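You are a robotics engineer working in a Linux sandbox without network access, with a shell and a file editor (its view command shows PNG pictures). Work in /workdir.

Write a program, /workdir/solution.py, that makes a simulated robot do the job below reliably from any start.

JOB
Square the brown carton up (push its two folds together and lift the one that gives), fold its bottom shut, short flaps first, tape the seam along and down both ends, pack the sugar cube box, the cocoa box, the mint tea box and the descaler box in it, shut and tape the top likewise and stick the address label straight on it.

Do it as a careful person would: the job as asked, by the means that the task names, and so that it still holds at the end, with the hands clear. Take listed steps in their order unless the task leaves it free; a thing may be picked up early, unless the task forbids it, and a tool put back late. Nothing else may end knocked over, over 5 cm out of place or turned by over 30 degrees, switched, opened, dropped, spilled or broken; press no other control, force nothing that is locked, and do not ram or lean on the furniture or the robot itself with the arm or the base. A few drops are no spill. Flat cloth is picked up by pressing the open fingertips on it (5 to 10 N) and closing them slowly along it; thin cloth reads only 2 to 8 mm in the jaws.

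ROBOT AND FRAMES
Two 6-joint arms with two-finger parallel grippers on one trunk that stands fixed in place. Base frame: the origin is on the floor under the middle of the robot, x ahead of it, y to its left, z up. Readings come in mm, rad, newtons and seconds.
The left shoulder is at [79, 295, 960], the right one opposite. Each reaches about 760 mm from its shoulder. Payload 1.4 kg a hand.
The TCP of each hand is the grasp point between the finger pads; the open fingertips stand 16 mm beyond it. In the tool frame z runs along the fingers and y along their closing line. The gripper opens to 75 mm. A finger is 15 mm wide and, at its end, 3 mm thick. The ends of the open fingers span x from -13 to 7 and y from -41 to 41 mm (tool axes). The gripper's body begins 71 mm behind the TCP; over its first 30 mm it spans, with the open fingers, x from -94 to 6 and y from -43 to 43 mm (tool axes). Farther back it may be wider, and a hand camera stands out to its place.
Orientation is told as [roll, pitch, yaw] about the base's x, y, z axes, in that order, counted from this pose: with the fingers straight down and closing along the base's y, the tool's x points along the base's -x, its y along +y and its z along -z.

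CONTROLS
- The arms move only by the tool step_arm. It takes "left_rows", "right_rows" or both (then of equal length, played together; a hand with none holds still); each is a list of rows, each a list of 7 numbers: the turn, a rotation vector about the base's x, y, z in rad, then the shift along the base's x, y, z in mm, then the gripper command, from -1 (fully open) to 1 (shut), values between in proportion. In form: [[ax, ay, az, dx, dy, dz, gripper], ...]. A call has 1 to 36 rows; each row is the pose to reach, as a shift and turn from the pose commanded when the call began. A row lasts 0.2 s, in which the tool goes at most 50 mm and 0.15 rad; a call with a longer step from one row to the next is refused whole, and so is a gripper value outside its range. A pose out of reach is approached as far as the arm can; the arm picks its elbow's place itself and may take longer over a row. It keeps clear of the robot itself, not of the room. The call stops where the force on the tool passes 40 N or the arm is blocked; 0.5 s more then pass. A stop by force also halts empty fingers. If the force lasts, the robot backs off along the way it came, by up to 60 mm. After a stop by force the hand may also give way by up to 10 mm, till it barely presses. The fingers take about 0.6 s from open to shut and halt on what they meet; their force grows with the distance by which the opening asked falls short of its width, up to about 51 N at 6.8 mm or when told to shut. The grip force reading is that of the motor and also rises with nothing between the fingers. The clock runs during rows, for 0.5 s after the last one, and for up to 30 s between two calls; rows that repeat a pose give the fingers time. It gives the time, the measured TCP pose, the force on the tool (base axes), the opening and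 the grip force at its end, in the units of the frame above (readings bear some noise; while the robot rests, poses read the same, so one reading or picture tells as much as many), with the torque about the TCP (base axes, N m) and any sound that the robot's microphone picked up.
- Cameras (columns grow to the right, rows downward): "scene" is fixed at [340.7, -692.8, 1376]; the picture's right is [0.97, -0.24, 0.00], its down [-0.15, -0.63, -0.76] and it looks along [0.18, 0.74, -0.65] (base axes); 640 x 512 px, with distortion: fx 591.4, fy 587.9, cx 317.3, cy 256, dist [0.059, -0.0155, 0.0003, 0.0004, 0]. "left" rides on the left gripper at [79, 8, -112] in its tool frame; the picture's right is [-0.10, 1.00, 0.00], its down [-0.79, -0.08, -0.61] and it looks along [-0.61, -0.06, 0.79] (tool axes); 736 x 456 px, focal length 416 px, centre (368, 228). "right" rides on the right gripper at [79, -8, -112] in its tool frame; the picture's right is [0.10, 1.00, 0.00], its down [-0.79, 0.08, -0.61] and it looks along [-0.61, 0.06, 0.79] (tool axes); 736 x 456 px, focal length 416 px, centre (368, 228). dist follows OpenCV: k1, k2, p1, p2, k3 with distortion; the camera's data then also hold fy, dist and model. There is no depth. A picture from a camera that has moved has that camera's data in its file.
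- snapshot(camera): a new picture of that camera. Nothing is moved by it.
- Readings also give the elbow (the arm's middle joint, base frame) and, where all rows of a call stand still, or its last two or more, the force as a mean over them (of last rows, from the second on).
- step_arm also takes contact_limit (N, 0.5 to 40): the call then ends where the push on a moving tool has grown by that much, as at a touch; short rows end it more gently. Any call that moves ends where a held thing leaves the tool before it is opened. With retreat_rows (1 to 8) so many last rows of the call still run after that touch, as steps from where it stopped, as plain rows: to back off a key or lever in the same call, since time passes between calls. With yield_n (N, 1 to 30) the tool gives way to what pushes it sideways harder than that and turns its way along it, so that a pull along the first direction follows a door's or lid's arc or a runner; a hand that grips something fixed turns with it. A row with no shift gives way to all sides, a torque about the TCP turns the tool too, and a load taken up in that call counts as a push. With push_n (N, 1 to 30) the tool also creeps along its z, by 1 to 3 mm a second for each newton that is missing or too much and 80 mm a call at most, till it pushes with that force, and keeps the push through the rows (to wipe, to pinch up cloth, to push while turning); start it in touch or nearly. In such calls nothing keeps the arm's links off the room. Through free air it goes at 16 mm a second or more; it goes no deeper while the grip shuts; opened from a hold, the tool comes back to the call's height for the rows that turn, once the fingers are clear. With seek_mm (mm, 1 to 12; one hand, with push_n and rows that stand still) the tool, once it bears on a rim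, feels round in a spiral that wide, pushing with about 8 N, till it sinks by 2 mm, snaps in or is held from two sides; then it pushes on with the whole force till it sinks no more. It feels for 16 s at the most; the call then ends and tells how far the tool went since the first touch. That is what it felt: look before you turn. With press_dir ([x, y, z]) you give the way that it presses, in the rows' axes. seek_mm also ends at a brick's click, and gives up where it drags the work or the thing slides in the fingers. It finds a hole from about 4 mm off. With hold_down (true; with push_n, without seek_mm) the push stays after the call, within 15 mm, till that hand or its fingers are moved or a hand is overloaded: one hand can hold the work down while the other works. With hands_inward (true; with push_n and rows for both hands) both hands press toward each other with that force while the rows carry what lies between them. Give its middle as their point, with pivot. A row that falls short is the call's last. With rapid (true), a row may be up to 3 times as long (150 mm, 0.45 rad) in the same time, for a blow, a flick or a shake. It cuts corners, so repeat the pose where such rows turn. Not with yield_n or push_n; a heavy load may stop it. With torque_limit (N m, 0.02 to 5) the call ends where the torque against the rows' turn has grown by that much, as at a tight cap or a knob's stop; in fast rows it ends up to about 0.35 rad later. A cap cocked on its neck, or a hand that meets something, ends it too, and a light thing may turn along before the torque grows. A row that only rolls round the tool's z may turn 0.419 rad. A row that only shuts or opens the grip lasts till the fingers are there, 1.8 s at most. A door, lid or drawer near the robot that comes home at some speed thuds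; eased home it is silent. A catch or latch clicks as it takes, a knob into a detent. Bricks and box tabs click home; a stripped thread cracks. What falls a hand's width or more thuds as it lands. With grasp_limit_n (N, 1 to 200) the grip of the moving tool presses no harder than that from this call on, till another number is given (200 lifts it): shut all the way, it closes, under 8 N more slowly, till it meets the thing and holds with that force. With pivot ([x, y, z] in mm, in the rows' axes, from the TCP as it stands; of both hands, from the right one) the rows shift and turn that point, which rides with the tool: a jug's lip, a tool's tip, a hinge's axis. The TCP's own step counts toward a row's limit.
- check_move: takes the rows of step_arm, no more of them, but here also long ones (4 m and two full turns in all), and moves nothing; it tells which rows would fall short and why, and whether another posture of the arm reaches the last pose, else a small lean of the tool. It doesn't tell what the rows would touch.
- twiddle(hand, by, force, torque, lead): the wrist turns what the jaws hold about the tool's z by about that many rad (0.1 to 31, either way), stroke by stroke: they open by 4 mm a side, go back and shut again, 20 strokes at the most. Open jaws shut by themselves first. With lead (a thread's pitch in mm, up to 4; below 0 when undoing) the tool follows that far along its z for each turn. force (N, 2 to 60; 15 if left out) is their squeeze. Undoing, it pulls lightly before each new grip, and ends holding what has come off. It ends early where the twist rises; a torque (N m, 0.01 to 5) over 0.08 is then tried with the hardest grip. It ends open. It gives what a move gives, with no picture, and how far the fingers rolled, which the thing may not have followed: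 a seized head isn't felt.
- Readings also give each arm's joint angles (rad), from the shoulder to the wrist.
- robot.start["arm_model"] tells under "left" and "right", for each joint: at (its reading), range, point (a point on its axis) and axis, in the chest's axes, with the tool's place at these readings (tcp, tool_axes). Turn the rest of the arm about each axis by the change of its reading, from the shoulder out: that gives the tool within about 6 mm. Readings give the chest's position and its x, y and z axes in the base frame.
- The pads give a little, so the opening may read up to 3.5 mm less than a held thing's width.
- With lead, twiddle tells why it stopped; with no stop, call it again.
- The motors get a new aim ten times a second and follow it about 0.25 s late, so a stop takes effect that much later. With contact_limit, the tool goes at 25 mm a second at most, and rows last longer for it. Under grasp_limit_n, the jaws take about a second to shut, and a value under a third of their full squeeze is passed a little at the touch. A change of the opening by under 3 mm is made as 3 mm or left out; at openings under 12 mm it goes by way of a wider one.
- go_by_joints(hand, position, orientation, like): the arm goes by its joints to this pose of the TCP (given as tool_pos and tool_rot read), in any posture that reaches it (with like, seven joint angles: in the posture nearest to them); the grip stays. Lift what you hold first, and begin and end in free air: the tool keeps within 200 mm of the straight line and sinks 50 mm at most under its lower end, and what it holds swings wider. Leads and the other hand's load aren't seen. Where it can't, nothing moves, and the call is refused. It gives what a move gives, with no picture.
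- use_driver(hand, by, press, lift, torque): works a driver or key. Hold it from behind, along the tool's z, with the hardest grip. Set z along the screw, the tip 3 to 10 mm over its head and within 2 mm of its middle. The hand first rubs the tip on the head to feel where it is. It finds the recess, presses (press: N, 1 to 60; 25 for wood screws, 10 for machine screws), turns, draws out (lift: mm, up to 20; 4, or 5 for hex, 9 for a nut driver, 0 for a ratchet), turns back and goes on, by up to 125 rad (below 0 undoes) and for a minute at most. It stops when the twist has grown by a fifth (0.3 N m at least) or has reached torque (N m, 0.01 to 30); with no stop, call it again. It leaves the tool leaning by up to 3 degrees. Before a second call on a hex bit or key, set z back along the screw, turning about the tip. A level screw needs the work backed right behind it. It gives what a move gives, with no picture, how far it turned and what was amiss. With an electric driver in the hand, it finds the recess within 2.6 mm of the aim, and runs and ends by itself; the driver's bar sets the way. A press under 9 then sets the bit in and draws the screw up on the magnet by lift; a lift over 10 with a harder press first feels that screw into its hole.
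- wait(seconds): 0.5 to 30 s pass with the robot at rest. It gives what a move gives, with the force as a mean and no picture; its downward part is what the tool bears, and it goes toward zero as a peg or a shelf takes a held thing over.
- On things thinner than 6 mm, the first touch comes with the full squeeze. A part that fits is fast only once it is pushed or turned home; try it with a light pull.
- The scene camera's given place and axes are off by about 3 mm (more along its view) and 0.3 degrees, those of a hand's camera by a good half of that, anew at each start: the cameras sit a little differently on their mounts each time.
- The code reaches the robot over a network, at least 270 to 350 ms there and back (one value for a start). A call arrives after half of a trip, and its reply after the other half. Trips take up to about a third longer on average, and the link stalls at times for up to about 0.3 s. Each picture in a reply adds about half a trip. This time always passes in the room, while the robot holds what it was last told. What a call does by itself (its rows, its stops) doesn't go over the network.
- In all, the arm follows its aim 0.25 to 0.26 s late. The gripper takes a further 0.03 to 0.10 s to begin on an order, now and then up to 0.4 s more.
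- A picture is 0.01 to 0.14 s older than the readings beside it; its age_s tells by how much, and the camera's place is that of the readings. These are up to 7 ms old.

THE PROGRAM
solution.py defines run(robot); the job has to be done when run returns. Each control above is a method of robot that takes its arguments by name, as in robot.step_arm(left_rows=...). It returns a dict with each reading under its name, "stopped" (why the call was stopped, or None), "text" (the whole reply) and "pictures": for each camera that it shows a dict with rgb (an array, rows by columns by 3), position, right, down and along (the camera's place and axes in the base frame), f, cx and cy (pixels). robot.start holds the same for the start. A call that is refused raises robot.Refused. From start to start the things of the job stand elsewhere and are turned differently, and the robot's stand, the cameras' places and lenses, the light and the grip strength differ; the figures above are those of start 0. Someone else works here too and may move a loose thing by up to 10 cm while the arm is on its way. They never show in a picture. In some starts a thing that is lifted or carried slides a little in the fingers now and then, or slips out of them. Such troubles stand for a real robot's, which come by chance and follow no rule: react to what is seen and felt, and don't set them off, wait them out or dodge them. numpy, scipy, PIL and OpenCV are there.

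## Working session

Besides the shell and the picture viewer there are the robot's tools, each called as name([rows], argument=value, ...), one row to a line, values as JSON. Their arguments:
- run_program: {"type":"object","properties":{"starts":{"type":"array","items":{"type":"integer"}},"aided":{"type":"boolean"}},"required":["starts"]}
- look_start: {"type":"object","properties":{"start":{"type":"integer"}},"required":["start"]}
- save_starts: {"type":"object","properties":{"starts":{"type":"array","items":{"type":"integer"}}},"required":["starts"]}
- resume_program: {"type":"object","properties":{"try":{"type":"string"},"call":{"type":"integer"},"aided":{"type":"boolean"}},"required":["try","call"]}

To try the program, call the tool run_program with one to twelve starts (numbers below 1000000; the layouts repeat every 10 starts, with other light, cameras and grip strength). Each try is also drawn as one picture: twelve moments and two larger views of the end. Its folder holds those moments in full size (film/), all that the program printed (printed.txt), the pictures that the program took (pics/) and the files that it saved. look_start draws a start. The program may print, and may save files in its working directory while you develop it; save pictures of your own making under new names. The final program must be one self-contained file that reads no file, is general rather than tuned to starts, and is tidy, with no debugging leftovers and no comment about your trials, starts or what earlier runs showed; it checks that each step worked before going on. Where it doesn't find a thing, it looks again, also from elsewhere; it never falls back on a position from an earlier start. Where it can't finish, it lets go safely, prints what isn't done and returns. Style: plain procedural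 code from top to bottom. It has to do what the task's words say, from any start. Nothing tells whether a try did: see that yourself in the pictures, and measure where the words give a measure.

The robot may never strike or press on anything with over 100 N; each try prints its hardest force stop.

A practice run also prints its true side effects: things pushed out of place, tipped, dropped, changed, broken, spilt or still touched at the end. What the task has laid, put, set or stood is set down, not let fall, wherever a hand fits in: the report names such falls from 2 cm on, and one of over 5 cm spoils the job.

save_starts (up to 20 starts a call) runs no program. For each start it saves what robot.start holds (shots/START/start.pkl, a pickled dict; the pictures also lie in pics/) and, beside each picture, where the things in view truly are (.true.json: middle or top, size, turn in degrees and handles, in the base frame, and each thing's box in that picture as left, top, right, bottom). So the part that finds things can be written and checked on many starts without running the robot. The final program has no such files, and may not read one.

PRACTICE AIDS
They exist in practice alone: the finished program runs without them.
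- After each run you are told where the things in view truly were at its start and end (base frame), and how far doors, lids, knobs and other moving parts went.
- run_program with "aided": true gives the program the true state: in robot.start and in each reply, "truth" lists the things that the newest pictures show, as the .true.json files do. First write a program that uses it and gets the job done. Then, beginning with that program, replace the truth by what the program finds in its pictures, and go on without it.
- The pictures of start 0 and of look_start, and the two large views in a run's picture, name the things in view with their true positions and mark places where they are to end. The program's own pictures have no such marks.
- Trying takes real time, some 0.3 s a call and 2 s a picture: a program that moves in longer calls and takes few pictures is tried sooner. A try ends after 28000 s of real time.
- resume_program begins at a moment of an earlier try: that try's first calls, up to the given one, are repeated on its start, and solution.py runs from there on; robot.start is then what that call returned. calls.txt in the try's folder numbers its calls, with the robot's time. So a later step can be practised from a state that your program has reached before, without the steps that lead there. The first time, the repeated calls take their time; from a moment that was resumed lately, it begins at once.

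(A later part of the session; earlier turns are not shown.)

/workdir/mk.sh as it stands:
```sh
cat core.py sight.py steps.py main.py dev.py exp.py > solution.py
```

```bash
cd /workdir && cat main.py dev.py exp.py an.py last.sh pics.sh && echo ------- && cat old/job.py
```

```text
#### The job
def begin(robot):
    G.robot=robot; G.last=robot.start; G.errors={'left':np.zeros(18),'right':np.zeros(18),'scene':np.zeros(6)}
    G.sent,G.q,G.aim,G.lag,G.trim,G.park,G.things={},{},{},{},{},{},{}
    G.opening={h:75. for h in SIDE}; G.weight={h:(0,None) for h in SIDE}; G.load={h:np.zeros((0,4)) for h in SIDE}; G.adrift=set()
    G.gains={name:np.full(3,1/80) for name in('scene',*SIDE)}; G.carton=None; G.outcomes=[]
    G.sizes={name:np.array(size,float) for name,(_,size) in BOXES.items()}
    for h in SIDE: forget_aim(h)
    p=snap('scene'); G.drawings=np.zeros_like(p['open']); choose_parking(p)

import pickle,os,time,traceback
np.set_printoptions(precision=1,suppress=True,linewidth=220)
LOGF=[]; PICS=[]; DEV=SimpleNamespace(n=0,truth={},stage='')
def log(*a):
    if not LOGF: LOGF.append(open('dbg.txt','w'))
    print(*a,file=LOGF[0],flush=True)
class Spy:
    def __init__(s,r): s.r=r; s.start=r.start; s.Refused=getattr(r,'Refused',KeyError)
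    def __getattr__(s,name):
        def call(**k):
            DEV.n+=1; r=getattr(s.r,name)(**k)
            if name=='snapshot': DEV.truth={t['name']:t for t in r.get('truth',[])}; return r
            extra=[l for l in r['text'].split('\n') if not l.startswith(('left_','right_','chest','clock','left joints','right joints'))]
            hs=[h for h in SIDE if h+'_rows' in k or k.get('hand')==h]; old=G.last; G.last=r
            log(f'#{DEV.n} t={r["clock"]:.0f}',*[f'{h[0].upper()} {here(h)[:3,3]} e={miss(h)} F={np.array(r.get(h+"_mean force",r[h+"_wrist_force"]))} w={width(h)};' for h in hs],extra or '')
            G.last=old; return r
        return call
def keep_picture(p):
    if 'keep' in vars(DEV): PICS.append(dict(n=DEV.n,stage=DEV.stage,p={k:v for k,v in p.items() if k!='open'},open=np.packbits(p['open']),truth=DEV.truth,G=pickle.dumps({k:v for k,v in vars(G).items() if k not in('robot','drawings')})))
def dump(): pickle.dump(PICS,open('log.pkl','wb'))
def save(name):
    pickle.dump((DEV.n,{k:v for k,v in vars(G).items() if k!='robot'}),open(f'st_{name}.pkl','wb')); log('SAVED',name,'call',DEV.n)
def load(robot,path):
    DEV.n,d=pickle.load(open('/workdir/runs/'+path+'.pkl','rb')); vars(G).update(d); G.robot=Spy(robot)
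def true_carton(truth,c):
    t={k.replace('brown carton','').strip():v for k,v in truth.items() if k.startswith('brown carton')}; skew=c.skew; fl=c.flaps.copy()
    for n in ('left wall','right wall'):
        if n in t: skew=rad(t[n]['now'])
    if 'back wall' in t: skew=PI-rad(t['back wall']['now'])
    keys=['','right wall','back wall','left wall']+[f'{n} {e} flap' for e in('bottom','top') for n in('front','right','back','left')]
    for i,k in enumerate(keys[4:]):
        if k in t: fl[i]=rad(t[k]['now'])
    P=panels(carton(np.eye(4),skew,fl)).mean(1); idx=[i for i,k in enumerate(keys) if k in t]
    if len(idx)<3: return None
    A=P[idx]; B=np.array([t[keys[i]]['centre'] for i in idx]); R,_=Rotation.align_vectors(B-B.mean(0),A-A.mean(0))
    return carton(pose(B.mean(0)-R.apply(A.mean(0)),R.as_matrix()),skew,fl)
def true_thing(truth,name):
    t=truth.get({'tape gun':'red tape gun','label':'address label'}.get(name,name))
    if t is None: return None
    M=pose(t['centre'],Rz(rad(t['yaw'])))
    return M@pose([141.5,-51,0]) if name=='tape gun' else M@pose([0,0,0],Rz(PI/2)) if name=='label' else M
def compare(name,c=None):
    d=np.degrees
    if name=='carton':
        c=c or G.carton; t=true_carton(DEV.truth,c); M=middle(c); out=['  SEE carton',M[:3,3].round(),round(d(azimuth(M[:3,1]))),'sk',round(d(c.skew)),d(c.flaps).round().astype(int)]
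        if t: N=middle(t); out+=['err',M[:3,3]-N[:3,3],round(d(azimuth(M[:3,1])-azimuth(N[:3,1])),1),'true sk',round(d(t.skew)),d(t.flaps).round().astype(int),'tilt',round(d(apart(pose([0,0,0],inv(N)[:3,:3]@t.frame[:3,:3]),pose([0,0,0],inv(M)[:3,:3]@c.frame[:3,:3]))[1]))]
        return log(*out)
    M=G.things[name]; N=true_thing(DEV.truth,name)
    log('  SEE',name,M[:3,3].round(),round(d(azimuth(M[:3,0]))),*([] if N is None else ['err',(inv(N)@M)[:3,3],round((d(azimuth((inv(N)@M)[:3,0]))+90)%180-90,1)]))
def run(robot):
    DEV.keep=1
    try:
        begin(Spy(robot)); log(G.park); calibrate(); survey(); save('cal')
        for name in USUAL:
            h='right' if name in('tape gun','leaflet') else 'left'
            p=overlook(h,ap(G.things[name],np.concatenate(appearance(name)[1]).mean(0)),260 if h=='left' else 350)
            if p: spot(name,h)
    except Exception: log(traceback.format_exc())
    dump()
for f in ('core','sight','dev'): exec(compile(open(f'/workdir/{f}.py').read(),f,'exec'))
import json
DEV.truth={}
from PIL import Image
def log(*a):
    if VERB: print(*a)
VERB=True
def fresh():
    G.__dict__.update(errors={'left':np.zeros(18),'right':np.zeros(18),'scene':np.zeros(6)},gains={},things={},carton=None,load={h:np.zeros((0,4)) for h in SIDE},sizes={n:np.array(b[1],float) for n,b in BOXES.items()})
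def shot(k,cam='scene'):
    s=pickle.load(open(f'/workdir/shots/{k}/start.pkl','rb')); fresh(); G.last=s
    G.robot=SimpleNamespace(snapshot=lambda camera: s); p=snap(cam)
    d=json.load(open(f'/workdir/shots/{k}/pics/000_{cam}.true.json')); d=d if isinstance(d,list) else d.get('things',d)
    return p,{t['name']:t for t in d},s
def L(run): return pickle.load(open(f'/workdir/runs/{run}/log.pkl','rb'))
def grid(ims,cols,out='/workdir/tmp/m.png'):
    h=max(i.shape[0] for i in ims); w=max(i.shape[1] for i in ims); rows=(len(ims)+cols-1)//cols
    W=np.zeros((h*rows,w*cols,3),'u1')
    for j,i in enumerate(ims): W[j//cols*h:j//cols*h+i.shape[0],j%cols*w:j%cols*w+i.shape[1]]=i
    Image.fromarray(W).save(out)
def gam(i,g=0.6): return (255*(i/255.)**g).astype('u1')
def draw(p,parts,img=None,col=(0,255,0)):
    if img is None: img=gam(p['rgb']); img[~p['open']]=img[~p['open']]//2+np.array([60,0,60],'u1')
    i,j,t,n=outline(p,parts,4)
    for u in project(p,between(parts,i,j,t)): cv2.circle(img,(u*4).astype(int).clip(-9999,9999).tolist(),3,col,-1,cv2.LINE_AA,2)
    return img
def small(i,f): return cv2.resize(i,None,fx=f,fy=f,interpolation=cv2.INTER_AREA)
D=$(ls -dt runs/*/ | head -1); echo $D; cut -c1-${1:-260} $D/dbg.txt
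D=$(ls -dt runs/*/ | head -1); python3 mont.py tmp/m.png ${1:-3} ${2:-0.8} $D/pics/*.png
-------
def hand(az,tilt,roll=0.): return Rz(az)@Ry(-tilt)@Rz(roll)@R0
def yawof(v): return np.arctan2(v[1],v[0])
def choose(h,make,options,need=0.12):
    best=None
    for o in options:
        Ms=make(o); m=min(room(h,M) for M in Ms)
        if m>=need: return Ms
        if best is None or m>best[0]: best=(m,Ms)
    log('LOW MARGIN',h,best[0]); return best[1]
def open_folds(goal):
    C=G.carton[0]; lean={}
    def finger(h,C,u,z,tilt,F=(0,0)):
        s=SIDE[h]; edge=np.array([-3,-s*3.3,16])
        M=tip(ap(C,[u,0,z]),C[:3,:3]@Rz(np.pi/2)@Rx(-s*tilt)@Ry(-lean[h])@R0,edge)
        return press(h,M,C[:3,0]*F[0]*s-EZ*F[1],edge)
    def edge(h): return ap(inv(C),tipof(h,np.array([-3,-3.3*SIDE[h],16])))[::2]
    def span(): return np.linalg.norm(edge('left')-edge('right'))
    def leanfor(h,*pts):
        for lean[h] in np.arange(0,0.9,0.05):
            if min(room(h,finger(h,*p)) for p in pts)>0.15: break
        return lean[h]
    late=leanfor('right',(goal,130,150,0,(5,3)),(goal,200,150,0))
    leanfor('left',(C,-118,2,.3),(C,-118,90,.3),(goal,-107,2,.35),(goal,-135,60,.4)); early=leanfor('right',(C,268,3,.25),(C,268,90,.25))
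    travel(left=finger('left',C,-115,90,.3),right=finger('right',C,265,90,.25),grips={'left':1,'right':1})
    move(left=finger('left',C,-115,14,.3),right=finger('right',C,265,14,.25),v=15); settle('left','right')
    zl=2+10*lean['left']
    move(left=finger('left',C,-112,zl,.3,(0,3)),right=finger('right',C,262,2+10*lean['right'],.25,(0,3)),v=4)
    floor=edge('right')[1]; log('table',edge('left'),edge('right'))
    zr=floor+6
    move(right=finger('right',C,262,zr,.25),v=4); settle('right',tol=0.7,n=4)
    def both(F,lift=0): return dict(left=finger('left',C,-105,zl,.3,(F,3)),right=finger('right',C,255-lift*lift/500,zr+lift,.25,(F,F*lift/360)))
    move(**both(5),v=6); log('touch',edge('left'),edge('right'),span())
    move(**both(20),v=12,hold=1); before=span(); log('pushed',edge('left'),edge('right'),span())
    move(**both(20,20),v=5,hold=1); log('lift',edge('left'),edge('right'),span())
    move(**both(20,42),v=5,hold=1); log('lift',edge('left'),edge('right'),span())
    def arc(deg,F,t,tilt,low):
        lean['right']=early+(late-early)*t; a=rad(deg); D=interp(C,goal,t); p=np.array([107+150*np.cos(a),1+150*np.sin(a)-low]); d=unit(p+[105,0])
        return dict(left=finger('left',D,-105,zl,.3+0.1*t,(F*d[0]+2*(0<t),0)),right=finger('right',D,*p,tilt,F*d))
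    for w in ((25,10,0,.2,0),(35,7,0,.1,0),(45,6,.3,0,2),(55,6,1,0,5),(70,5,1,0,10),(84,5,1,0,14)):
        move(**arc(*w),v=10,quiet=True); C0=C; C=interp(C,goal,w[2]); log(w[0],edge('left'),edge('right'),force('left'),force('right')); C=C0
    peek('held'); way=[arc(*w) for w in ((65,2,1,0,10),(50,1,1,0,8),(38,0,1,0,6),(32,0,1,0,3))]; U=goal[:3,0]
    move(**{h:[w[h] for w in way] for h in SIDE},v=12)
    move(left=[shift(aim('left'),-U*15+EZ*3),shift(aim('left'),-U*25+EZ*150)],right=[shift(aim('right'),U*15+EZ*5),shift(aim('right'),U*15+EZ*90)],v=15)
def overbend(amax):
    C,skew,_=G.carton; U=C[:3,0]; W=C[:3,1]; az=yawof(W)
    L=[tip(ap(C,p),hand(az-0.3,0.85,-np.pi/2)) for p in((30,-165,55),(30,-135,14),(30,-112,8),(30,-112,3))]
    def arc(t):
        R=Rz(az)@Rx(0.1)@Ry(-t)@R0; out=[]
        for a in np.r_[skew-0.25,np.linspace(skew,amax,10)]:
            lip=np.clip(np.pi/2-a,0,0.3)/0.3; n=np.array([np.sin(a),0,-np.cos(a)]); e=np.array([np.cos(a),0,np.sin(a)])
            p=np.array([105,-15,TH])+(e*150+[6,0,-20])*lip+(e*128+n*6)*(1-lip)
            out.append((tip(ap(C,p),R),C[:3,:3]@-n*np.clip((a-skew)*5,0,4)))
        return out
    t=next(t for t in np.arange(0.1,0.9,0.05) if min(room('right',M) for M,F in arc(t))>0.12); A=arc(t)
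    first=shift(A[1][0],U*20)
    travel(left=L[0],right=shift(first,EZ*60),grips={'left':1,'right':1}); move(left=L[1],right=first,v=12); settle('left')
    move(left=L[2:],v=6); move(left=press('left',L[3],-EZ*9),v=12,hold=2); log('pin',ap(inv(C),tipof('left')))
    way=[press('right',M,F) for M,F in A[1:]]
    move(right=way[:5],v=10,hold=1); peek('mid')
    move(right=way[5:],v=10,hold=2); peek('held'); wait(20); peek('held'); log('push',ap(inv(C),tipof('right')),ap(inv(C),tipof('left')))
    back=[M for M,F in A[:3:-1]]
    move(right=back+[shift(back[-1],U*20+EZ*60)],v=12)
    move(left=[L[2],L[1],L[0]],v=12)

def middle():
    """frame at the carton's middle: x away from the robot, y to the left along the long walls, z up; and its half sizes along x and z"""
    C,skew,fl=G.carton; y=-C[:3,0]*np.sign(-C[1,0]); y[2]=0; y=unit(y)
    return T(ap(C,[75*np.cos(skew),0,TH+75*np.sin(skew)]),np.c_[np.cross(y,EZ),y,EZ])
def tumble(place,high,low,grab,F,w=36):
    M=middle(); N=T([place[0],place[1],750+high],Ry(np.pi/2))
    def held(h,M,t,out=0.,F=0.):
        s=SIDE[h]; a=psi+t*np.pi/2; beta=np.arcsin(min(np.sin(rad(24)),0.215/max(-np.cos(a),0.01)))
        R=M[:3,:3]@Ry(psi-np.pi)@Rx(-s*(np.pi/2-beta))@Rz(s*np.pi/2)@R0
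        P=tip(ap(M,[grab[0],s*(108+out),grab[1]]),R,np.array([7,0,16.]))
        return press(h,P,-M[:3,1]*s*F) if F else P
    def carried(t):
        A=interp(M,N,t); a=t*np.pi/2
        A[2,3]=750+low*np.cos(a)+high*np.sin(a)+24; return A,t
    way=[(shift(M,EZ*24),0)]+[carried(t) for t in np.linspace(0.05,1,20)]+[(shift(N,-EZ*2),1)]; best=-9
    for psi in rad([80,85,90,95,100,105,110]):
        m=min(room(h,P) for h in SIDE for P in [held(h,*A,0,F) for A in way[::2]+way[-2:]]+[held(h,M,0,20),held(h,M,0),held(h,N,1,12)])
        if m>best: best,keep=m,psi
    psi=keep; log('tumble',np.degrees(keep),best)
    travel(**{h:held(h,M,0,20) for h in SIDE},grips={h:gap(w) for h in SIDE})
    move(**{h:held(h,M,0,8) for h in SIDE},v=15); settle('left','right')
    move(**{h:held(h,M,0,0) for h in SIDE},v=4); move(**{h:held(h,M,0,0,F) for h in SIDE},v=8,hold=2); peek('clamped')
    for part in (way[:8],way[8:15],way[15:-1]):
        move(**{h:[held(h,*A,0,F) for A in part] for h in SIDE},v=10); peek()
    move(**{h:held(h,*way[-1],0,F) for h in SIDE},v=4,hold=2); peek('down')
    move(**{h:[held(h,*way[-1]),held(h,N,1,12),shift(held(h,N,1,15),EZ*20)] for h in SIDE},v=8)
def touch(p,n,R,w=0.):
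    """hand pose whose fingertips, centred on p, just reach the plane through p with the outward normal n"""
    m=R.T@n
    return tip(p+n*(abs(m[0])*10+abs(m[1])*(w/2+3.3)),R)
def splay():
    M=middle()
    def at(h,a,F=0.,off=0.,r=64):
        a=rad(a); s=SIDE[h]; e=np.array([0,s*np.sin(a),np.cos(a)]); n=M[:3,:3]@[0,-s*np.cos(a),np.sin(a)]
        R=M[:3,:3]@Rx(s*np.interp(a,[0,1,2],[0.12,0,-0.3]))@hand(0,lean[h])
        return press(h,touch(ap(M,[0,s*106.6,47]+e*r)+n*(1.6+off),n,R),-n*F)
    lean={}
    for h in SIDE:
        for lean[h] in np.arange(0.1,0.8,0.05):
            if room(h,at(h,0,0,16,100))>0.15: break
    log('splay',lean)
    travel(**{h:at(h,0,0,16,100) for h in SIDE},grips={h:1 for h in SIDE}); settle('left','right')
    move(**{h:[at(h,0,0,14),at(h,0,0,4)] for h in SIDE},v=10)
    for A in ((0,10,20),(30,40),(50,60),(70,80),(90,100),(110,120)):
        move(**{h:[at(h,a,np.interp(a,[0,30,120],[0,3.2,4.8])) for a in A] for h in SIDE},v=10,hold=1,quiet=True); peek(); log(A,[(round(np.degrees(np.arctan2(p[1],p[2]))),round(np.hypot(p[1],p[2]))) for p in [ap(inv(middle()),tipof(h))*[1,SIDE[h],1]-[0,106.6,47] for h in SIDE]])
    wait(5); peek('held')
    move(**{h:[at(h,100,2.8),at(h,85,1.2),at(h,70),at(h,60,0,25)] for h in SIDE},v=10); peek('rest')
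def fold_short(amax,hold):
    M=middle(); a0=max(-G.carton[2][[1,3,5,7]].min(),0)
    def at(h,a,F=0.,off=0.,r=60):
        a=rad(a); s=SIDE[h]; e=np.array([0,-s*np.sin(a),np.cos(a)]); n=M[:3,:3]@[0,s*np.cos(a),np.sin(a)]
        R=M[:3,:3]@hand(-s*az[h],np.interp(a,[0,1.2,2.3,2.65],[1.05,0.8,0.5,0.3]))
        return press(h,touch(ap(M,[0,s*106.6,47]+e*r)+n*(1.6+off),n,R),-n*F)
    az={}
    for h in SIDE:
        def worst(a):
            az[h]=a; return min(room(h,P) for P in [at(h,0,0,25+76*np.sin(a0),76*np.cos(a0)-18)]+[at(h,b,F) for b in(0,40,80,amax) for F in(0,5)])
        az[h]=max(np.arange(0.6,1.5,0.1),key=lambda a:min(worst(a),0.18)-0.05*abs(a-1.3)); log(h,az[h],worst(az[h]))
    way={h:[at(h,0,0,25+76*np.sin(a0),76*np.cos(a0)-18),at(h,0,0,8+76*np.sin(a0),76*np.cos(a0)-18)] for h in SIDE}
    travel(**{h:way[h][0] for h in SIDE},grips={h:1 for h in SIDE})
    move(**{h:way[h][1] for h in SIDE},v=12); settle('left','right')
    if a0>0.2: move(**{h:[at(h,0,1,26*np.sin(a0),40),at(h,0,2,8,56)] for h in SIDE},v=10); peek('up')
    move(**{h:[at(h,a,min(4,a/10+3*a0)) for a in range(0,61,10)] for h in SIDE},v=10)
    move(**{h:[at(h,a,0.5+a/30+a0) for a in np.linspace(70,amax,9)] for h in SIDE},v=10,hold=2); peek('held'); wait(hold); peek('held')
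    move(**{h:[at(h,amax-15,3.5),at(h,amax-30,2),at(h,0.6*amax),at(h,0.6*amax,0,30),shift(at(h,80,0,40),[0,SIDE[h]*30,50])] for h in SIDE},v=10); peek('rest')
GUNBALLS=np.array([(0,0,0,30),(-50,15,0,38),(-105,59,0,62),(-180,32,0,22),(-230,32,0,22),(-280,32,0,22)],float)
NATURAL=T([-196.5,32.5,-7],Ry(-rad(35))@R0); FLIPPED=T([-190,32.5,-7],R0@Rz(np.pi))
def gunpose():
    M,_=G.things['red tape gun']; return M@T([141.5,-51,0])
def take_gun(GP):
    M=gunpose()@GP
    travel(right=shift(M,EZ*70),grips={'right':gap(50)}); move(right=shift(M,EZ*12),v=15); settle('right'); move(right=M,v=5); settle('right')
    grip('right',1,5); G.GP=GP; G.load['right']=(4.5,ap(inv(GP),[-125,50,0])); G.bulk['right']=np.c_[ap(inv(GP),GUNBALLS[:,:3]),GUNBALLS[:,3]]
    move(right=shift(M,EZ*25),v=8); G.things.pop('red tape gun')
def lay_gun(P):
    M=P@G.GP; move(right=shift(M,EZ*25),v=12); settle('right'); move(right=shift(M,EZ*3),v=5)
    G.load['right']=(0,None); G.bulk['right']=None; move(right=M,v=4,hold=2); grip('right',gap(50),4); move(right=shift(M,EZ*70),v=15)
    G.things['red tape gun']=(P@T([-141.5,51,0]),np.array([307,125,58.]))
def straddle(M,y,z,F=0.):
    return press('left',tip(ap(M,[0,y,z]),M[:3,:3]@hand(-np.pi/2,0.55),np.array([7,0,16.])),-EZ*F)
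def hold_flaps(M,y):
    travel(left=straddle(M,y,118),grips={'left':gap(68)}); move(left=straddle(M,y,100),v=10); settle('left')
    for z,F,w in [(88,1,66),(78,4,60),(68,7,52),(60,9,44),(54,11,38),(52,13,34)]:
        move(left=straddle(M,y,z,F),grips={'left':gap(w)},v=8,quiet=True)
    log('hold',ap(inv(M),tipof('left',np.array([7,0,16.]))))
def roller(M,y,z,lam,F=(0,0)):
    at=ap(inv(G.GP),[0,0,0])
    P=T(ap(M,[0,y,z]),gunR(yawof(M[:3,1]),rad(lam)))@G.GP
    return press('right',P,M[:3,1]*F[0]-EZ*F[1],at)
def rollerat(M): return ap(inv(M),ap(here('right')@inv(G.GP),[0,0,0]))
def st(tag,M): log(tag,'roller',rollerat(M),G.last['stopped'])
def round_corner(M,start,lam):
    """start -pi/2: up the first wall on to the top; 0: from the top down the last wall"""
    lead=6; p=first=rollerat(M)[1:]; normal=lambda a: np.array([np.sin(a),np.cos(a)])
    for k in range(16):
        sink=(first-p)@normal(start)
        if sink>20: return True
        a=start+np.arccos(np.clip(1-(sink-1)/17,0,1)); t=normal(a+np.pi/2); F=-3.5*normal(min(a+0.3*(sink>3),start+np.pi/2))+0.5*t
        move(right=roller(M,*(p+lead*t),lam,(F[0],-F[1])),v=8,hold=1,quiet=True); st('corner %.0f %d'%(np.degrees(a),lead),M)
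        p,before=rollerat(M)[1:],p; lead=lead+4 if (p-before)@t<2.5 else 6
    raise RuntimeError('corner')
def tape():
    M=middle(); at=ap(inv(G.GP),[0,0,0]); N=4.3; lam=57; R=hand(rad(-90),1.1)
    travel(right=roller(M,-150,10,0)); hold_flaps(M,45); peek('held'); M=middle()
    move(right=roller(M,-128,-3,0),v=10,quiet=True); settle('right',at=at)
    move(right=[roller(M,-119,-3,0),roller(M,-119,-3,0,(N,0))],v=4,hold=2,quiet=True); st('touch',M)
    move(right=roller(M,-119,42,0,(N,0)),v=4,hold=1,quiet=True); st('up',M)
    round_corner(M,-np.pi/2,0); top=rollerat(M)[2]
    move(right=[roller(M,-80,top,0,(0,N)),roller(M,-10,top,0,(0,N))],v=5,hold=1,quiet=True); st('top',M)
    move(left=[straddle(M,45,50,4),straddle(M,45,52),straddle(M,60,85)],v=10)
    travel(left=tip(ap(M,[140,30,100]),R),grips={'left':1})
    move(right=roller(M,92,top,lam,(0,N)),v=5,w=0.04,hold=1,quiet=True); st('top',M)
    pin=lambda z,F=0: press('left',tip(ap(M,[0,-25,z]),R),-EZ*F)
    move(left=[pin(90),pin(64)],v=12); settle('left'); move(left=[pin(58),pin(58,12)],v=8,hold=1)
    round_corner(M,0,lam); y,z=rollerat(M)[1:]
    move(right=[roller(M,min(y,121),z,lam,(-N,0)),roller(M,121,-8,lam,(-N,0))],v=4,hold=1,quiet=True); st('down',M)
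    y,z=rollerat(M)[1:]
    for l in (50,43,36,29,22):
        r=move(right=roller(M,y+max(0,42-l)*0.45,z,l,(-3,0)),v=4,w=0.04,hold=1,quiet=True)
        if 'snap' in r['text']: break
    move(right=[roller(M,y+15,z,l),roller(M,y+40,z+5,l+8)],v=6)
    move(left=[pin(58),pin(85)],v=12); rest('left'); peek('taped')
def cartoncloud(M=None):
    C,skew,fl=G.carton
    return cloud(ap(C if M is None else M@inv(middle())@C,panels(skew,fl)),10)
def shove(x,y,phi,F=7,z=0):
    M=middle(); N=T([x,y,M[2,3]],Rz(rad(phi-90)))
    def at(h,M,o,F=0.,off=0.):
        n=M[:3,1]*SIDE[h]; P=touch(ap(M,[0,SIDE[h]*(108+off),z]),n,hand(yawof(-n)+o[0],o[1]))
        return press(h,P,-n*F) if F else P
    def posture(h,M):
        P=cartoncloud(M)
        def score(o):
            m=min(room(h,at(h,M,o,*a)) for a in((F,),(0,25)))
            return m if m<0 else 10+min(m,0.2)*10+min(clearance(at(h,M,o),0,P,30),10)/5+min(lowest(at(h,M,o),0)-750,15)/5-abs(o[0])*0.5+o[1]*1.5
        return np.array(max([(a,t) for a in np.arange(-1.2,1.21,0.15) for t in(0.45,0.6,0.75,0.9,1.05,1.2)],key=score))
    ends={h:(posture(h,M),posture(h,N)) for h in SIDE}; log('shove',ends)
    way=lambda h,t,*a: at(h,interp(M,N,t),ends[h][0]*(1-t)+ends[h][1]*t,*a)
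    travel(**{h:way(h,0,0,25) for h in SIDE},grips={h:1 for h in SIDE})
    move(**{h:way(h,0,0,8) for h in SIDE},v=12); settle('left','right')
    move(**{h:[way(h,0),way(h,0,F)] for h in SIDE},v=5,hold=1)
    move(**{h:[way(h,t,F) for t in np.linspace(0.1,1,10)] for h in SIDE},v=8,hold=1)
    move(**{h:[way(h,1),way(h,1,0,25)] for h in SIDE},v=8); peek('shoved'); M=middle(); log('   at',M[:3,3],np.degrees(yawof(M[:3,1])))
def turned_gun(P,a): return P@T([-105.5,59,0],Rz(a))@T([105.5,-59,0])
def rest(*hs): travel(**{h:posed(h,PARKQ) for h in hs or SIDE})
def stand_up(x,y):
    M=middle(); N=T([x,y,750+53.7],M[:3,:3]@Ry(np.pi/2))
    def at(t,back=0.,F=0.):
        A=interp(M,N,t); a=t*np.pi/2; A[2,3]=750+53.7*np.sin(a)+78.2*np.cos(a)
        P=A@T([-114,-20,76.6],hand(-0.58,np.pi/2,-np.pi/2))@T([0,0,-back])
        return press('left',P,-EZ*F) if F else P
    ts=np.linspace(0,1,13)
    travel(left=at(0,60),grips={'left':gap(36)}); move(left=at(0,45),v=12); settle('left'); move(left=at(0),v=10); settle('left'); grip('left',1,5); peek('pinch')
    for part in np.split(ts[1:],3): move(left=[at(t,0,-0.6*(1-t)) for t in part],v=10,w=0.06,hold=1); peek()
    move(left=at(1,0,0.5),v=5,hold=1); grip('left',gap(24),4); move(left=at(1,55),v=12); peek('stood')
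SLOTS={'mint tea box':(31,-48,0.38),'descaler box':(-31,-48,0.38),'cocoa box':(31,48,0.06),'sugar cube box':(-31,48,0.06)}
def pack(name):
    x,y,tilt=SLOTS[name]; B,size=G.things[name]; M=middle(); lean=0.24*np.sign(x)
    grasp=T([6*np.sign(y),0,size[2]/2-3],hand(0,tilt)); P=B@grasp
    travel(left=shift(P,EZ*45),grips={'left':gap(min(75,size[1]+20))}); settle('left')
    move(left=P,v=8); settle('left'); grip('left',1,5,grasp_limit_n=25); log('box width',width('left'))
    G.things.pop(name); G.bulk['left']=np.c_[ap(inv(grasp),[(u*(size[0]/2-20),v*8,0) for u in(-1,0,1) for v in(-1,1)]),[26]*6]
    move(left=shift(P,EZ*55),v=12)
    def at(x,y,z,lean):
        pitch=max(0,np.interp(z,[-15,15,70],[0,0.2,0.4])-tilt)
        return M@T([x,y,z+size[2]/2+size[1]/2*abs(np.sin(lean))],Rz(-np.pi/2)@Rx(lean)@Ry(-pitch))@grasp
    travel(left=at(0,110,108,0)); peek('over')
    move(left=[at(0,0.6*y,70,0),at(x*0.9,y,15,lean)],v=12); settle('left'); peek('in')
    move(left=[at(x,y,-12,lean),at(x,y,-48,lean)],v=6); move(left=press('left',aim('left'),-EZ*1.2),v=5,hold=1); peek('down'); say('box')
    G.bulk['left']=None; grip('left',gap(size[1]+9),4,grasp_limit_n=200)
    move(left=[at(x,y,-15,lean),at(x*0.8,y,10,lean),at(0,0.6*y,60,0),at(0,90,85,0)],v=12); peek('out'); say('box')
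def handcloud(M,w):
    out=[]
    for X in handall(w):
        E=ConvexHull(X).simplices; t=np.array([(a,b,4-a-b) for a in range(5) for b in range(5-a)])/4
        out.append((t@X[E]).reshape(-1,3))
    return ap(M,np.concatenate(out))
def roll_flap(side):
    M=middle()
    def pinch(a,back=0.,F=0.):
        a=rad(a); P=M@T([side*(76.6-52*np.sin(a)),94,50.5+52*np.cos(a)],Ry(-side*a)@hand(-np.pi/2,rad(72)))@T([0,0,-back])
        return press('left',P,-EZ*F)
    travel(left=pinch(0,50),grips={'left':gap(40)}); move(left=pinch(0,36),v=12); settle('left'); move(left=pinch(0),v=10); settle('left')
    grip('left',1,5); peek('pinch')
    for A in ((3,10),(20,30),(40,50,60),(70,78)): move(left=[pinch(a,0,3) for a in A],v=8,w=0.07,hold=1); peek('held %d'%A[-1])
    wait(3); move(left=[pinch(a,0,F) for a,F in ((66,1.5),(56,0.7),(47,0))],v=8,w=0.06,hold=1)
    grip('left',gap(16),4); move(left=[pinch(47,42),shift(pinch(47,60),EZ*15)],v=10); peek('rest')
def fold_long():
    M=middle(); hold=lambda z,F=0: press('right',tip(ap(M,[-24,0,z]),M[:3,:3]@hand(0,0.4),np.array([7,0,16.])),-EZ*F)
    travel(right=hold(90),grips={'right':-1}); move(right=hold(70),v=10); settle('right'); move(right=[hold(48),hold(36,2)],v=6,hold=1); peek('hold')
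    roll_flap(1)
    move(right=[hold(55),shift(hold(140),-M[:3,0]*25)],v=12); peek('caught'); rest('right'); save('far')
    roll_flap(-1)
```

```bash
cd /workdir && sh mk.sh && python3 -c "import solution" && cat old/dry.py old/aid.py && sed -n 1,60p runs/079_start2/solution.py >/dev/null; grep -n "def run" -A45 runs/079_start2/solution.py; grep -n "def gunR" -A3 old/base.py old/vis.py old/job.py
```

```text
import os,sys,re
os.makedirs('/workdir/tmp/dry',exist_ok=True); src=open('/workdir/solution.py').read(); os.chdir('/workdir/tmp/dry')
exec(src)
class Mock:
    def __init__(s): s.start={}; s.P=None
    def reply(s):
        r={'text':'clock','stopped':None,'clock':0}
        for h in SIDE:
            M=s.P[h]; r.update({h+'_tool_pos':M[:3,3].copy(),h+'_tool_rot':rpy(M[:3,:3]),h+'_wrist_force':[0,0,0],h+'_gripper_width':(1-G.grip[h])*37.5,h+'_grasp_force':0})
        return r
    def step_arm(s,left_rows=None,right_rows=None,**k):
        s.P=dict(G.cmd)
        for h,rows in (('left',left_rows),('right',right_rows)):
            if rows:
                for x in rows:
                    s.P[h]=T(G.cmd[h][:3,3]+x[3:6],rv(x[:3])@G.cmd[h][:3,:3]); m=margin(h,s.P[h])
                    if m<s.worst[0]: s.worst=(m,h,G.n,ik(h,s.P[h]))
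        return s.reply()
    def wait(s,seconds): return s.reply()
    def go_by_joints(s,hand,position,orientation): s.P[hand]=T(position,Rof(orientation)); return s.reply()
def peek(*a,**k): pass
def snap(*a,**k): pass
def save(*a): pass
def settle(*a,**k): pass
def round_corner(M,start,lam): move(right=roller(M,*((-100,62) if start else (122,40)),lam))
def moved(N): G.carton=(N@inv(middle())@G.carton[0],)+G.carton[1:]
_shove,_tumble,_stand=shove,tumble,stand_up
def shove(x,y,phi,**k): _shove(x,y,phi,**k); moved(T([x,y,middle()[2,3]],Rz(rad(phi-90))))
def tumble(p,high,*a): _tumble(p,high,*a); moved(T([*p,750+high],Ry(np.pi/2)))
def stand_up(x,y): _stand(x,y); moved(T([x,y,803.7],middle()[:3,:3]@Ry(np.pi/2)))
_splay=splay
def splay(): _splay(); G.carton[2][[5,7]]=-1.05
def say(*a): pass
m=Mock(); m.worst=(9,)
run(m); print('dry ok, calls',G.n,'worst',m.worst); os.system('grep MARGIN dbg.txt | head -5')
NAMES=['front','right','back','left']
def truth_carton(prev=None):
    t={k.replace('brown carton','').strip():v for k,v in G.truth.items() if k.startswith('brown carton')}
    C,skew,fl=prev or G.carton; fl=fl.copy()
    for n in ('left wall','right wall'):
        if n in t: skew=rad(t[n]['now'])
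    if 'back wall' in t: skew=np.pi-rad(t['back wall']['now'])
    keys=['','right wall','back wall','left wall']+[f'{n} {e} flap' for e in('bottom','top') for n in NAMES]
    for i,k in enumerate(keys[4:]):
        if k in t: fl[i]=rad(t[k]['now'])
    P=panels(skew,fl).mean(1); idx=[i for i,k in enumerate(keys) if k in t]
    if len(idx)<3: return (C,skew,fl),0,0.
    A=P[idx]; B=np.array([t[keys[i]]['centre'] for i in idx])
    R,_=Rot.align_vectors(B-B.mean(0),A-A.mean(0)); C=T(B.mean(0)-R.apply(A.mean(0)),R.as_matrix())
    return (C,skew,fl),len(idx),abs(ap(C,A)-B).max()
def report(tag=''):
    (C,skew,fl),n,e=truth_carton(); mid=ap(C,[75*np.cos(skew),0,TH+75*np.sin(skew)])
    log('   TRUE',tag,'mid',mid,'u',C[:3,0]*100,'w',C[:3,1]*100,'skew %.0f'%np.degrees(skew),'flaps',np.degrees(fl).round(),n,round(e,1))
    return C,skew,fl
def peek(tag='',cam='scene'):
    snap(cam); G.carton=report(tag); tell('leaflet','gun','feeder'); note(G.truth.values())
def note(ts):
    for t in ts:
        n=t['name']
        if not n.startswith('brown carton') or 'leaflet' in n:
            if 'size' in t and 'centre' in t and 'leaflet' not in n and (n in G.things or 'box' not in n and t['centre'][2]<830): G.things[n]=(T(t['centre'],Rz(rad(t.get('yaw',0)))),np.array(t['size'],float))
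def between(A,B,w=0):
    P=cloud([X for X in handall(w) if len(X)==8 ],8)
    return round(clearance(A,w,ap(B,P)))
769:def run(robot):
770-    load(robot,'078_start2/st_peeled'); M=middle(); G.things.pop('address label',0)
771-    def at(h,F=0.):
772-        y=-57+np.sqrt(100**2-min(h-3,52)**2)
773-        return press('left',M@tip([-37,y,52.1+h],hand(-np.pi/2,rad(70),-np.pi/2)),-EZ*F)
774-    G.bulk['left']=np.array([[0,-10,60,45.],[0,-20,100,45]])
775-    travel(left=at(100)); G.bulk['left']=None; move(left=at(68),v=8); settle('left'); peek(); lab()
776-    for h in (52,40,25,12,5): move(left=at(h),v=4,hold=1); peek(); lab()
777-    settle('left'); move(left=at(4,1),v=4,hold=1); peek(); lab(); save('laid')
778-    dab=lambda x,y,z,F=0: press('right',tip(ap(M,[x,y,52.1+z]),M[:3,:3]@hand(0.4,0.6),np.array([7,0,16.])),-EZ*F)
779-    travel(right=dab(-37,-20,35),grips={'right':gap(30)}); move(right=dab(-37,-20,10),v=8); settle('right'); move(right=[dab(-37,-20,0),dab(-37,-20,0,6)],v=6,hold=1); peek(); lab()
780-    grip('left',gap(8),4); peek(); lab()
781-    for d in (10,25,45): move(left=shift(at(4),M[:3,1]*d+EZ*d*0.1),v=4,hold=1); peek(); lab()
782-    move(left=shift(at(4),M[:3,1]*70+EZ*50),v=12); move(right=[dab(-37,-20,0),dab(-37,-20,40)],v=10); rest(); peek(); lab(); save('free')
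old/base.py:210:def gunR(phi,lam):
old/base.py-211-    d=np.array([np.cos(phi),np.sin(phi),0]); x=-EZ*np.cos(lam)-d*np.sin(lam); y=-d*np.cos(lam)+EZ*np.sin(lam)
old/base.py-212-    return np.c_[x,y,np.cross(x,y)]
old/base.py-213-rad=np.radians
```

run_program(starts=[10,17], aided=true)

```text
start 10: the program ran to its end; ended at 138 s after 71 calls; force stops 0; side effects: none; picture: runs/083_start10/film.png
truly, at the start (base frame, mm): sugar cube box middle [401.0, 209.0, 768.0], turned -18.0 degrees; brown carton inside top [461.0, -46.0, 828.0], turned -106.0 degrees; cocoa box middle [409.0, 299.0, 770.0], turned -9.0 degrees; mint tea box middle [548.0, 166.0, 770.0], turned -7.0 degrees; descaler box middle [545.0, 283.0, 765.0], turned -19.0 degrees; address label middle [659.0, 215.0, 825.0], turned -108.0 degrees; brown carton back bottom flap middle [376.0, -177.0, 761.0], turned to 0.0 degrees (shut 90.0, open 0.0); brown carton front bottom flap middle [419.0, -33.0, 752.0], turned to 0.0 degrees (shut 90.0, open 0.0); brown carton left bottom flap middle [431.0, -5.0, 758.0], turned to 0.0 degrees (shut 90.0, open 0.0); brown carton right bottom flap middle [372.0, -207.0, 754.0], turned to -0.0 degrees (shut 90.0, open 0.0); brown carton back wall middle [462.0, -202.0, 761.0], turned to 178.0 degrees (shut 90.0, open 0.0); brown carton left wall middle [512.0, -29.0, 758.0], turned to 2.0 degrees (shut 90.0, open 0.0); brown carton right wall middle [453.0, -231.0, 754.0], turned to 2.0 degrees (shut 90.0, open 0.0); brown carton back top flap middle [547.0, -227.0, 761.0], turned to 0.0 degrees (shut 90.0, open 0.0); brown carton front top flap middle [589.0, -83.0, 752.0], turned to 0.0 degrees (shut 90.0, open 0.0); brown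 carton left top flap middle [594.0, -53.0, 758.0], turned to 0.0 degrees (shut 90.0, open 0.0)
truly, at the end (base frame, mm): sugar cube box middle [401.0, 209.0, 768.0], turned -18.0 degrees; brown carton inside top [461.0, -46.0, 828.0], turned -106.0 degrees; cocoa box middle [409.0, 299.0, 770.0], turned -9.0 degrees; mint tea box middle [548.0, 166.0, 770.0], turned -7.0 degrees; descaler box middle [545.0, 283.0, 765.0], turned -19.0 degrees; address label middle [659.0, 215.0, 825.0], turned -108.0 degrees; label feeder middle [684.0, 207.0, 787.0], turned -108.0 degrees; red tape gun middle [511.0, -401.0, 779.0], turned -6.0 degrees; brown carton right wall middle [453.0, -231.0, 754.0], turned to 2.0 degrees (shut 90.0, open 0.0); brown carton right top flap middle [535.0, -255.0, 754.0], turned to -0.0 degrees (shut 90.0, open 0.0); brown carton back wall middle [462.0, -202.0, 761.0], turned to 178.0 degrees (shut 90.0, open 0.0); brown carton back top flap middle [547.0, -227.0, 761.0], turned to 0.0 degrees (shut 90.0, open 0.0); brown carton back bottom flap middle [376.0, -177.0, 761.0], turned to 0.0 degrees (shut 90.0, open 0.0); brown carton left wall middle [512.0, -29.0, 758.0], turned to 2.0 degrees (shut 90.0, open 0.0); brown carton left bottom flap middle [431.0, -5.0, 758.0], turned to 0.0 degrees (shut 90.0, open 0.0); brown carton left top flap middle [594.0, -53.0, 758.0], turned to 0.0 degrees (shut 90.0, open 0.0)
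truly, parts that move: brown carton back bottom flap turns from 90 (shut) to 0 (open) degrees: 0 at the start, 0 to 0 on the way, 0 at the end; brown carton front bottom flap turns from 90 (shut) to 0 (open) degrees: 0 at the start, 0 to 0 on the way, 0 at the end; brown carton left bottom flap turns from 90 (shut) to 0 (open) degrees: 0 at the start, 0 to 0 on the way, 0 at the end; brown carton right bottom flap turns from 90 (shut) to 0 (open) degrees: -0 at the start, -0 to -0 on the way, -0 at the end; brown carton back wall turns from 90 (shut) to 0 (open) degrees: 178 at the start, 178 to 178 on the way, 178 at the end; brown carton left wall turns from 90 (shut) to 0 (open) degrees: 2 at the start, 2 to 2 on the way, 2 at the end; brown carton right wall turns from 90 (shut) to 0 (open) degrees: 2 at the start, 2 to 2 on the way, 2 at the end; brown carton back top flap turns from 90 (shut) to 0 (open) degrees: 0 at the start, 0 to 0 on the way, 0 at the end

start 17: the program ran to its end; ended at 148 s after 82 calls; force stops 0; side effects: none; picture: runs/083_start17/film.png
truly, at the start (base frame, mm): sugar cube box middle [405.0, 127.0, 768.0], turned 2.0 degrees; brown carton inside top [484.0, -27.0, 828.0], turned -98.0 degrees; cocoa box middle [400.0, 220.0, 770.0], turned -14.0 degrees; mint tea box middle [521.0, 132.0, 770.0], turned -21.0 degrees; descaler box middle [527.0, 240.0, 765.0], turned 16.0 degrees; address label middle [688.0, 152.0, 825.0], turned -100.0 degrees; brown carton back bottom flap middle [419.0, -169.0, 761.0], turned to 0.0 degrees (shut 90.0, open 0.0); brown carton right bottom flap middle [418.0, -199.0, 754.0], turned to -0.0 degrees (shut 90.0, open 0.0); brown carton front bottom flap middle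 [440.0, -20.0, 752.0], turned to 0.0 degrees (shut 90.0, open 0.0); brown carton left bottom flap middle [448.0, 9.0, 758.0], turned to 0.0 degrees (shut 90.0, open 0.0); brown carton back wall middle [506.0, -181.0, 761.0], turned to 178.0 degrees (shut 90.0, open 0.0); brown carton right wall middle [502.0, -211.0, 754.0], turned to 2.0 degrees (shut 90.0, open 0.0); brown carton left wall middle [532.0, -3.0, 758.0], turned to 2.0 degrees (shut 90.0, open 0.0); teal t-shirt middle [488.0, 492.0, 799.0], its own corners (two of the hem, then the upper outer ends) [[495.0, 400.0, 758.0], [470.0, 503.0, 757.0], [611.0, 412.0, 767.0], [428.0, 425.0, 756.0]], the middle of its top edge [519.0, 601.0, 759.0], 12% lying open; brown carton back top flap middle [594.0, -194.0, 761.0], turned to 0.0 degrees (shut 90.0, open 0.0); brown carton right top flap middle [586.0, -223.0, 754.0], turned to -0.0 degrees (shut 90.0, open 0.0)
truly, at the end (base frame, mm): sugar cube box middle [405.0, 127.0, 768.0], turned 2.0 degrees; brown carton inside top [484.0, -27.0, 828.0], turned -98.0 degrees; cocoa box middle [400.0, 220.0, 770.0], turned -14.0 degrees; mint tea box middle [521.0, 132.0, 770.0], turned -21.0 degrees; descaler box middle [527.0, 240.0, 765.0], turned 16.0 degrees; address label middle [688.0, 152.0, 825.0], turned -100.0 degrees; red tape gun middle [529.0, -428.0, 779.0], turned 9.0 degrees; brown carton left bottom flap middle [448.0, 9.0, 758.0], turned to 0.0 degrees (shut 90.0, open 0.0); brown carton front bottom flap middle [440.0, -20.0, 752.0], turned to 0.0 degrees (shut 90.0, open 0.0); teal t-shirt middle [488.0, 492.0, 799.0], its own corners (two of the hem, then the upper outer ends) [[495.0, 400.0, 758.0], [470.0, 503.0, 757.0], [611.0, 412.0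, 767.0], [428.0, 425.0, 756.0]], the middle of its top edge [519.0, 601.0, 759.0], 12% lying open; brown carton left wall middle [532.0, -3.0, 758.0], turned to 2.0 degrees (shut 90.0, open 0.0); brown carton right wall middle [502.0, -211.0, 754.0], turned to 2.0 degrees (shut 90.0, open 0.0); brown carton right bottom flap middle [418.0, -199.0, 754.0], turned to -0.0 degrees (shut 90.0, open 0.0); kit crate middle [510.0, 501.0, 792.0], turned 0.0 degrees; brown carton back wall middle [506.0, -181.0, 761.0], turned to 178.0 degrees (shut 90.0, open 0.0); brown carton back bottom flap middle [419.0, -169.0, 761.0], turned to 0.0 degrees (shut 90.0, open 0.0)
truly, parts that move: brown carton back bottom flap turns from 90 (shut) to 0 (open) degrees: 0 at the start, 0 to 0 on the way, 0 at the end; brown carton right bottom flap turns from 90 (shut) to 0 (open) degrees: -0 at the start, -0 to -0 on the way, -0 at the end; brown carton front bottom flap turns from 90 (shut) to 0 (open) degrees: 0 at the start, 0 to 0 on the way, 0 at the end; brown carton left bottom flap turns from 90 (shut) to 0 (open) degrees: 0 at the start, 0 to 0 on the way, 0 at the end; brown carton back wall turns from 90 (shut) to 0 (open) degrees: 178 at the start, 178 to 178 on the way, 178 at the end; brown carton right wall turns from 90 (shut) to 0 (open) degrees: 2 at the start, 2 to 2 on the way, 2 at the end; brown carton left wall turns from 90 (shut) to 0 (open) degrees: 2 at the start, 2 to 2 on the way, 2 at the end; brown carton back top flap turns from 90 (shut) to 0 (open) degrees: 0 at the start, 0 to 0 on the way, 0 at the end
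```

```bash
cd /workdir && for k in 10 17; do grep -v '^#\|route' runs/083_start$k/dbg.txt | cut -c1-220; done; grep route runs/083_start17/dbg.txt | sort | uniq -c
```

```text
{'left': array([-0.9,  0. ,  1.7,  1.2,  1.6,  0. ]), 'right': array([-0.9,  0. ,  1.7,  1.2,  1.6,  0. ])}
  carton ['scene'] [  9.9 -27.7] [-16.4  -0.5] seen 1.00 agree 0.99 doubt 0.3 cover 85508
  SEE carton [ 480. -133.  755.] 74 sk 2 [0 0 0 0 0 0 0 0]
  views 12
  adjust 2 rms 0.22
  adjust 3 rms 0.25
  adjust 4 rms 0.27
  adjust 13 rms 0.50
  views 12
  adjust 14 rms 0.52
  adjust 15 rms 0.55
  adjust 16 rms 0.57
  adjust 24 rms 1.20
  carton ['scene'] [0.2 0.3] [-0.  -5.7] seen 1.00 agree 1.00 doubt 0.2 cover 84116
  errors {'left': array([  0.4,   9.3,  -3. ,  -7.4, -11.5,  -5.7,  -4.9,   2. ,  -2.3,   1.1,  -7.2,  -0.1,   0.6,   0.8,  -6. ,  -1. ,  -0.9,  -0.6]), 'right': array([ 0.2,  1.9, -0. , -2.4,  6.4, -1. , -6.3, -0.7, -1.
  carton ['scene'] [0.2 0.4] [ 0.  -5.7] seen 1.00 agree 0.99 doubt 0.2 cover 84153
  SEE carton [ 483. -136.  755.] 74 sk 2 [0 0 0 0 0 0 0 0] err [ 0.4 -5.5 -0.5] -0.0 true sk 2 [0 0 0 0 0 0 0 0] tilt 0
  SEE carton [ 483. -136.  755.] 74 sk 2 [0 0 0 0 0 0 0 0] err [ 0.4 -5.5 -0.5] -0.0 true sk 2 [0 0 0 0 0 0 0 0] tilt 0
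  locate leaflet ['scene'] [ 24.3 -36.7  -0. ] seen 0.91 agree 0.65 fill 0.73 doubt 0.3
  SEE leaflet [ 734. -114.  750.] -2
  locate tape gun ['scene'] [ 22.  -14.9  -0.1] seen 1.00 agree 0.98 fill 0.98 doubt 0.3
  SEE tape gun [ 646. -469.  779.] -6 err [-0.2 -2.6  0. ] 0.1
  locate label ['scene'] [ 28.2 -13.6  -0.3] seen 1.00 agree 1.00 fill 0.96 doubt 0.6
  SEE label [658. 206. 825.] -18 err [ 1.9 -8.4  0. ] 0.5
  locate sugar cube box ['scene'] [-38.7 -39.3  -0.3] seen 1.00 agree 1.00 fill 1.00 doubt 0.7
  SEE sugar cube box [401. 201. 768.] -18 err [ 2.9 -7.8  0. ] -0.0
  locate mint tea box ['scene'] [107.7 -81.9  -0.1] seen 1.00 agree 1.00 fill 0.96 doubt 0.9
  SEE mint tea box [548. 158. 770.] -8 err [ 0.7 -7.9  0. ] -0.7
  locate descaler box ['scene'] [104.8  33.5  -0.3] seen 1.00 agree 1.00 fill 0.99 doubt 0.9
  SEE descaler box [545. 274. 765.] -20 err [ 2.9 -9.   0. ] -0.8
  locate cocoa box ['scene'] [-29.6  49.9  -0.2] seen 0.77 agree 1.00 fill 0.82 doubt 0.9
  SEE cocoa box [410. 290. 770.] -10 err [ 2.8 -8.7  0. ] -0.9
SAVED cal call 65
  locate tape gun ['right'] [ 0.8 -0.8  0. ] seen 0.70 agree 0.92 fill 0.98 doubt 0.3
  SEE tape gun [ 647. -469.  779.] -6 err [ 0.9 -2.8  0. ] 0.3
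  locate label ['left'] [ 6.7 -3.2 -0. ] seen 1.00 agree 0.50 fill 0.93 doubt 0.4
Traceback (most recent call last):
  File "solution.py", line 705, in run
    if p: spot(name,h)
          ~~~~^^^^^^^^
  File "solution.py", line 537, in spot
    require(M is not None and alike(M,G.things[name],25,0.25),f'the {name} has been moved'); G.things[name]=M; compare(name)
    ~~~~~~~^^^^^^^^^^^^^^^^^^^^^^^^^^^^^^^^^^^^^^^^^^^^^^^^^^^^^^^^^^^^^^^^^^^^^^^^^^^^^^^^
  File "solution.py", line 21, in require
    if not condition: raise Trouble(complaint)
                      ^^^^^^^^^^^^^^^^^^^^^^^^
<run_path>.Trouble: the label has been moved

{'left': array([-0.9,  0. ,  1.7,  1.2,  1.6,  0. ]), 'right': array([-1.4,  0. ,  1.7,  1.2,  1.6,  0. ])}
  carton ['scene'] [48.5 -7.2] [-8.5 -0.5] seen 1.00 agree 0.96 doubt 0.3 cover 70384
  SEE carton [ 518. -112.  755.] 81 sk 2 [0 0 0 0 0 0 0 0]
  views 12
  adjust 2 rms 0.30
  adjust 3 rms 0.39
  adjust 4 rms 0.41
  adjust 13 rms 1.49
  views 12
  adjust 14 rms 1.47
  adjust 15 rms 1.44
  adjust 16 rms 1.42
  adjust 25 rms 1.72
  carton ['scene'] [0.5 0.4] [ 0.1 -5.7] seen 1.00 agree 0.95 doubt 0.3 cover 71610
  errors {'left': array([ 2.6,  2.2, -0.1,  3.2,  7.2, -5.6,  2.3, -1.9, -9. ,  0.3, -5. , -0.8, -1. ,  1.5,  0.6, -0.2, -0.5, -0.2]), 'right': array([ 2.6,  1.7,  5.1,  6.7,  5.6,  5.8, 11.6, -2. , -2.7, -1.5, -4.1,  0.
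  carton ['scene'] [0.5 0.4] [ 0.1 -5.7] seen 1.00 agree 0.95 doubt 0.3 cover 71541
  SEE carton [ 516. -108.  755.] 82 sk 2 [0 0 0 0 0 0 0 0]
  SEE carton [ 516. -108.  755.] 82 sk 2 [0 0 0 0 0 0 0 0]
  locate leaflet ['scene'] [ 19.8 -93.6  -0.1] seen 1.00 agree 0.54 fill 0.72 doubt 0.5
  SEE leaflet [ 730. -170.  750.] -3
  locate tape gun ['scene'] [ 37.  -39.    0.2] seen 1.00 agree 0.92 fill 0.97 doubt 0.4
  SEE tape gun [ 674. -455.  779.] 9
  locate label ['scene'] [ 55.2 -72.2  -0.2] seen 1.00 agree 1.00 fill 0.92 doubt 0.9
  SEE label [685. 148. 825.] -9 err [-2.  -4.6  0. ] 0.5
  locate sugar cube box ['scene'] [ -36.6 -116.2    0. ] seen 1.00 agree 1.00 fill 0.99 doubt 0.9
  SEE sugar cube box [403. 124. 768.] 2 err [-1.8 -3.2  0. ] -0.3
  locate mint tea box ['scene'] [  78.6 -111.7   -0.4] seen 1.00 agree 1.00 fill 0.97 doubt 0.9
  SEE mint tea box [519. 128. 770.] -21 err [-0.9 -4.3  0. ] -0.4
  locate descaler box ['scene'] [84.7 -4.3  0.3] seen 0.84 agree 1.00 fill 0.99 doubt 1.4
  SEE descaler box [525. 236. 765.] 16 err [-3.4 -3.5  0. ] -0.2
  locate cocoa box ['scene'] [-41.7 -23.   -0.3] seen 0.73 agree 1.00 fill 0.79 doubt 1.0
  SEE cocoa box [398. 217. 770.] -14 err [-0.9 -3.3  0. ] -0.4
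SAVED cal call 64
  locate tape gun ['right'] [5.5 1.4 0. ] seen 0.74 agree 0.88 fill 0.97 doubt 0.3
  SEE tape gun [ 679. -453.  779.] 10 err [2.9 2.8 0. ] 0.7
  locate label ['left'] [ 2.  -0.2 -0. ] seen 1.00 agree 0.79 fill 0.88 doubt 0.4
  SEE label [687. 148. 825.] -10 err [ 0.  -4.5  0. ] 0.3
  locate sugar cube box ['left'] [-1.3  2.3  0. ] seen 1.00 agree 0.92 fill 0.87 doubt 0.3
  SEE sugar cube box [402. 126. 768.] 2 err [-2.9 -0.8  0. ] 0.2
  locate mint tea box ['left'] [2.7 4.1 0. ] seen 1.00 agree 1.00 fill 0.86 doubt 0.3
  SEE mint tea box [521. 132. 770.] -21 err [0.1 0.5 0. ] -0.2
  locate descaler box ['left'] [ 1.6  4.  -0. ] seen 1.00 agree 0.74 fill 0.99 doubt 0.4
  SEE descaler box [526. 240. 765.] 15 err [-0.8 -0.1  0. ] -0.6
  locate cocoa box ['left'] [1.  1.7 0. ] seen 1.00 agree 1.00 fill 0.79 doubt 0.3
  SEE cocoa box [399. 219. 770.] -14 err [-0.4 -1.5  0. ] 0.0
     21   route left 0 lack 0
     17   route right 0 lack 0
```

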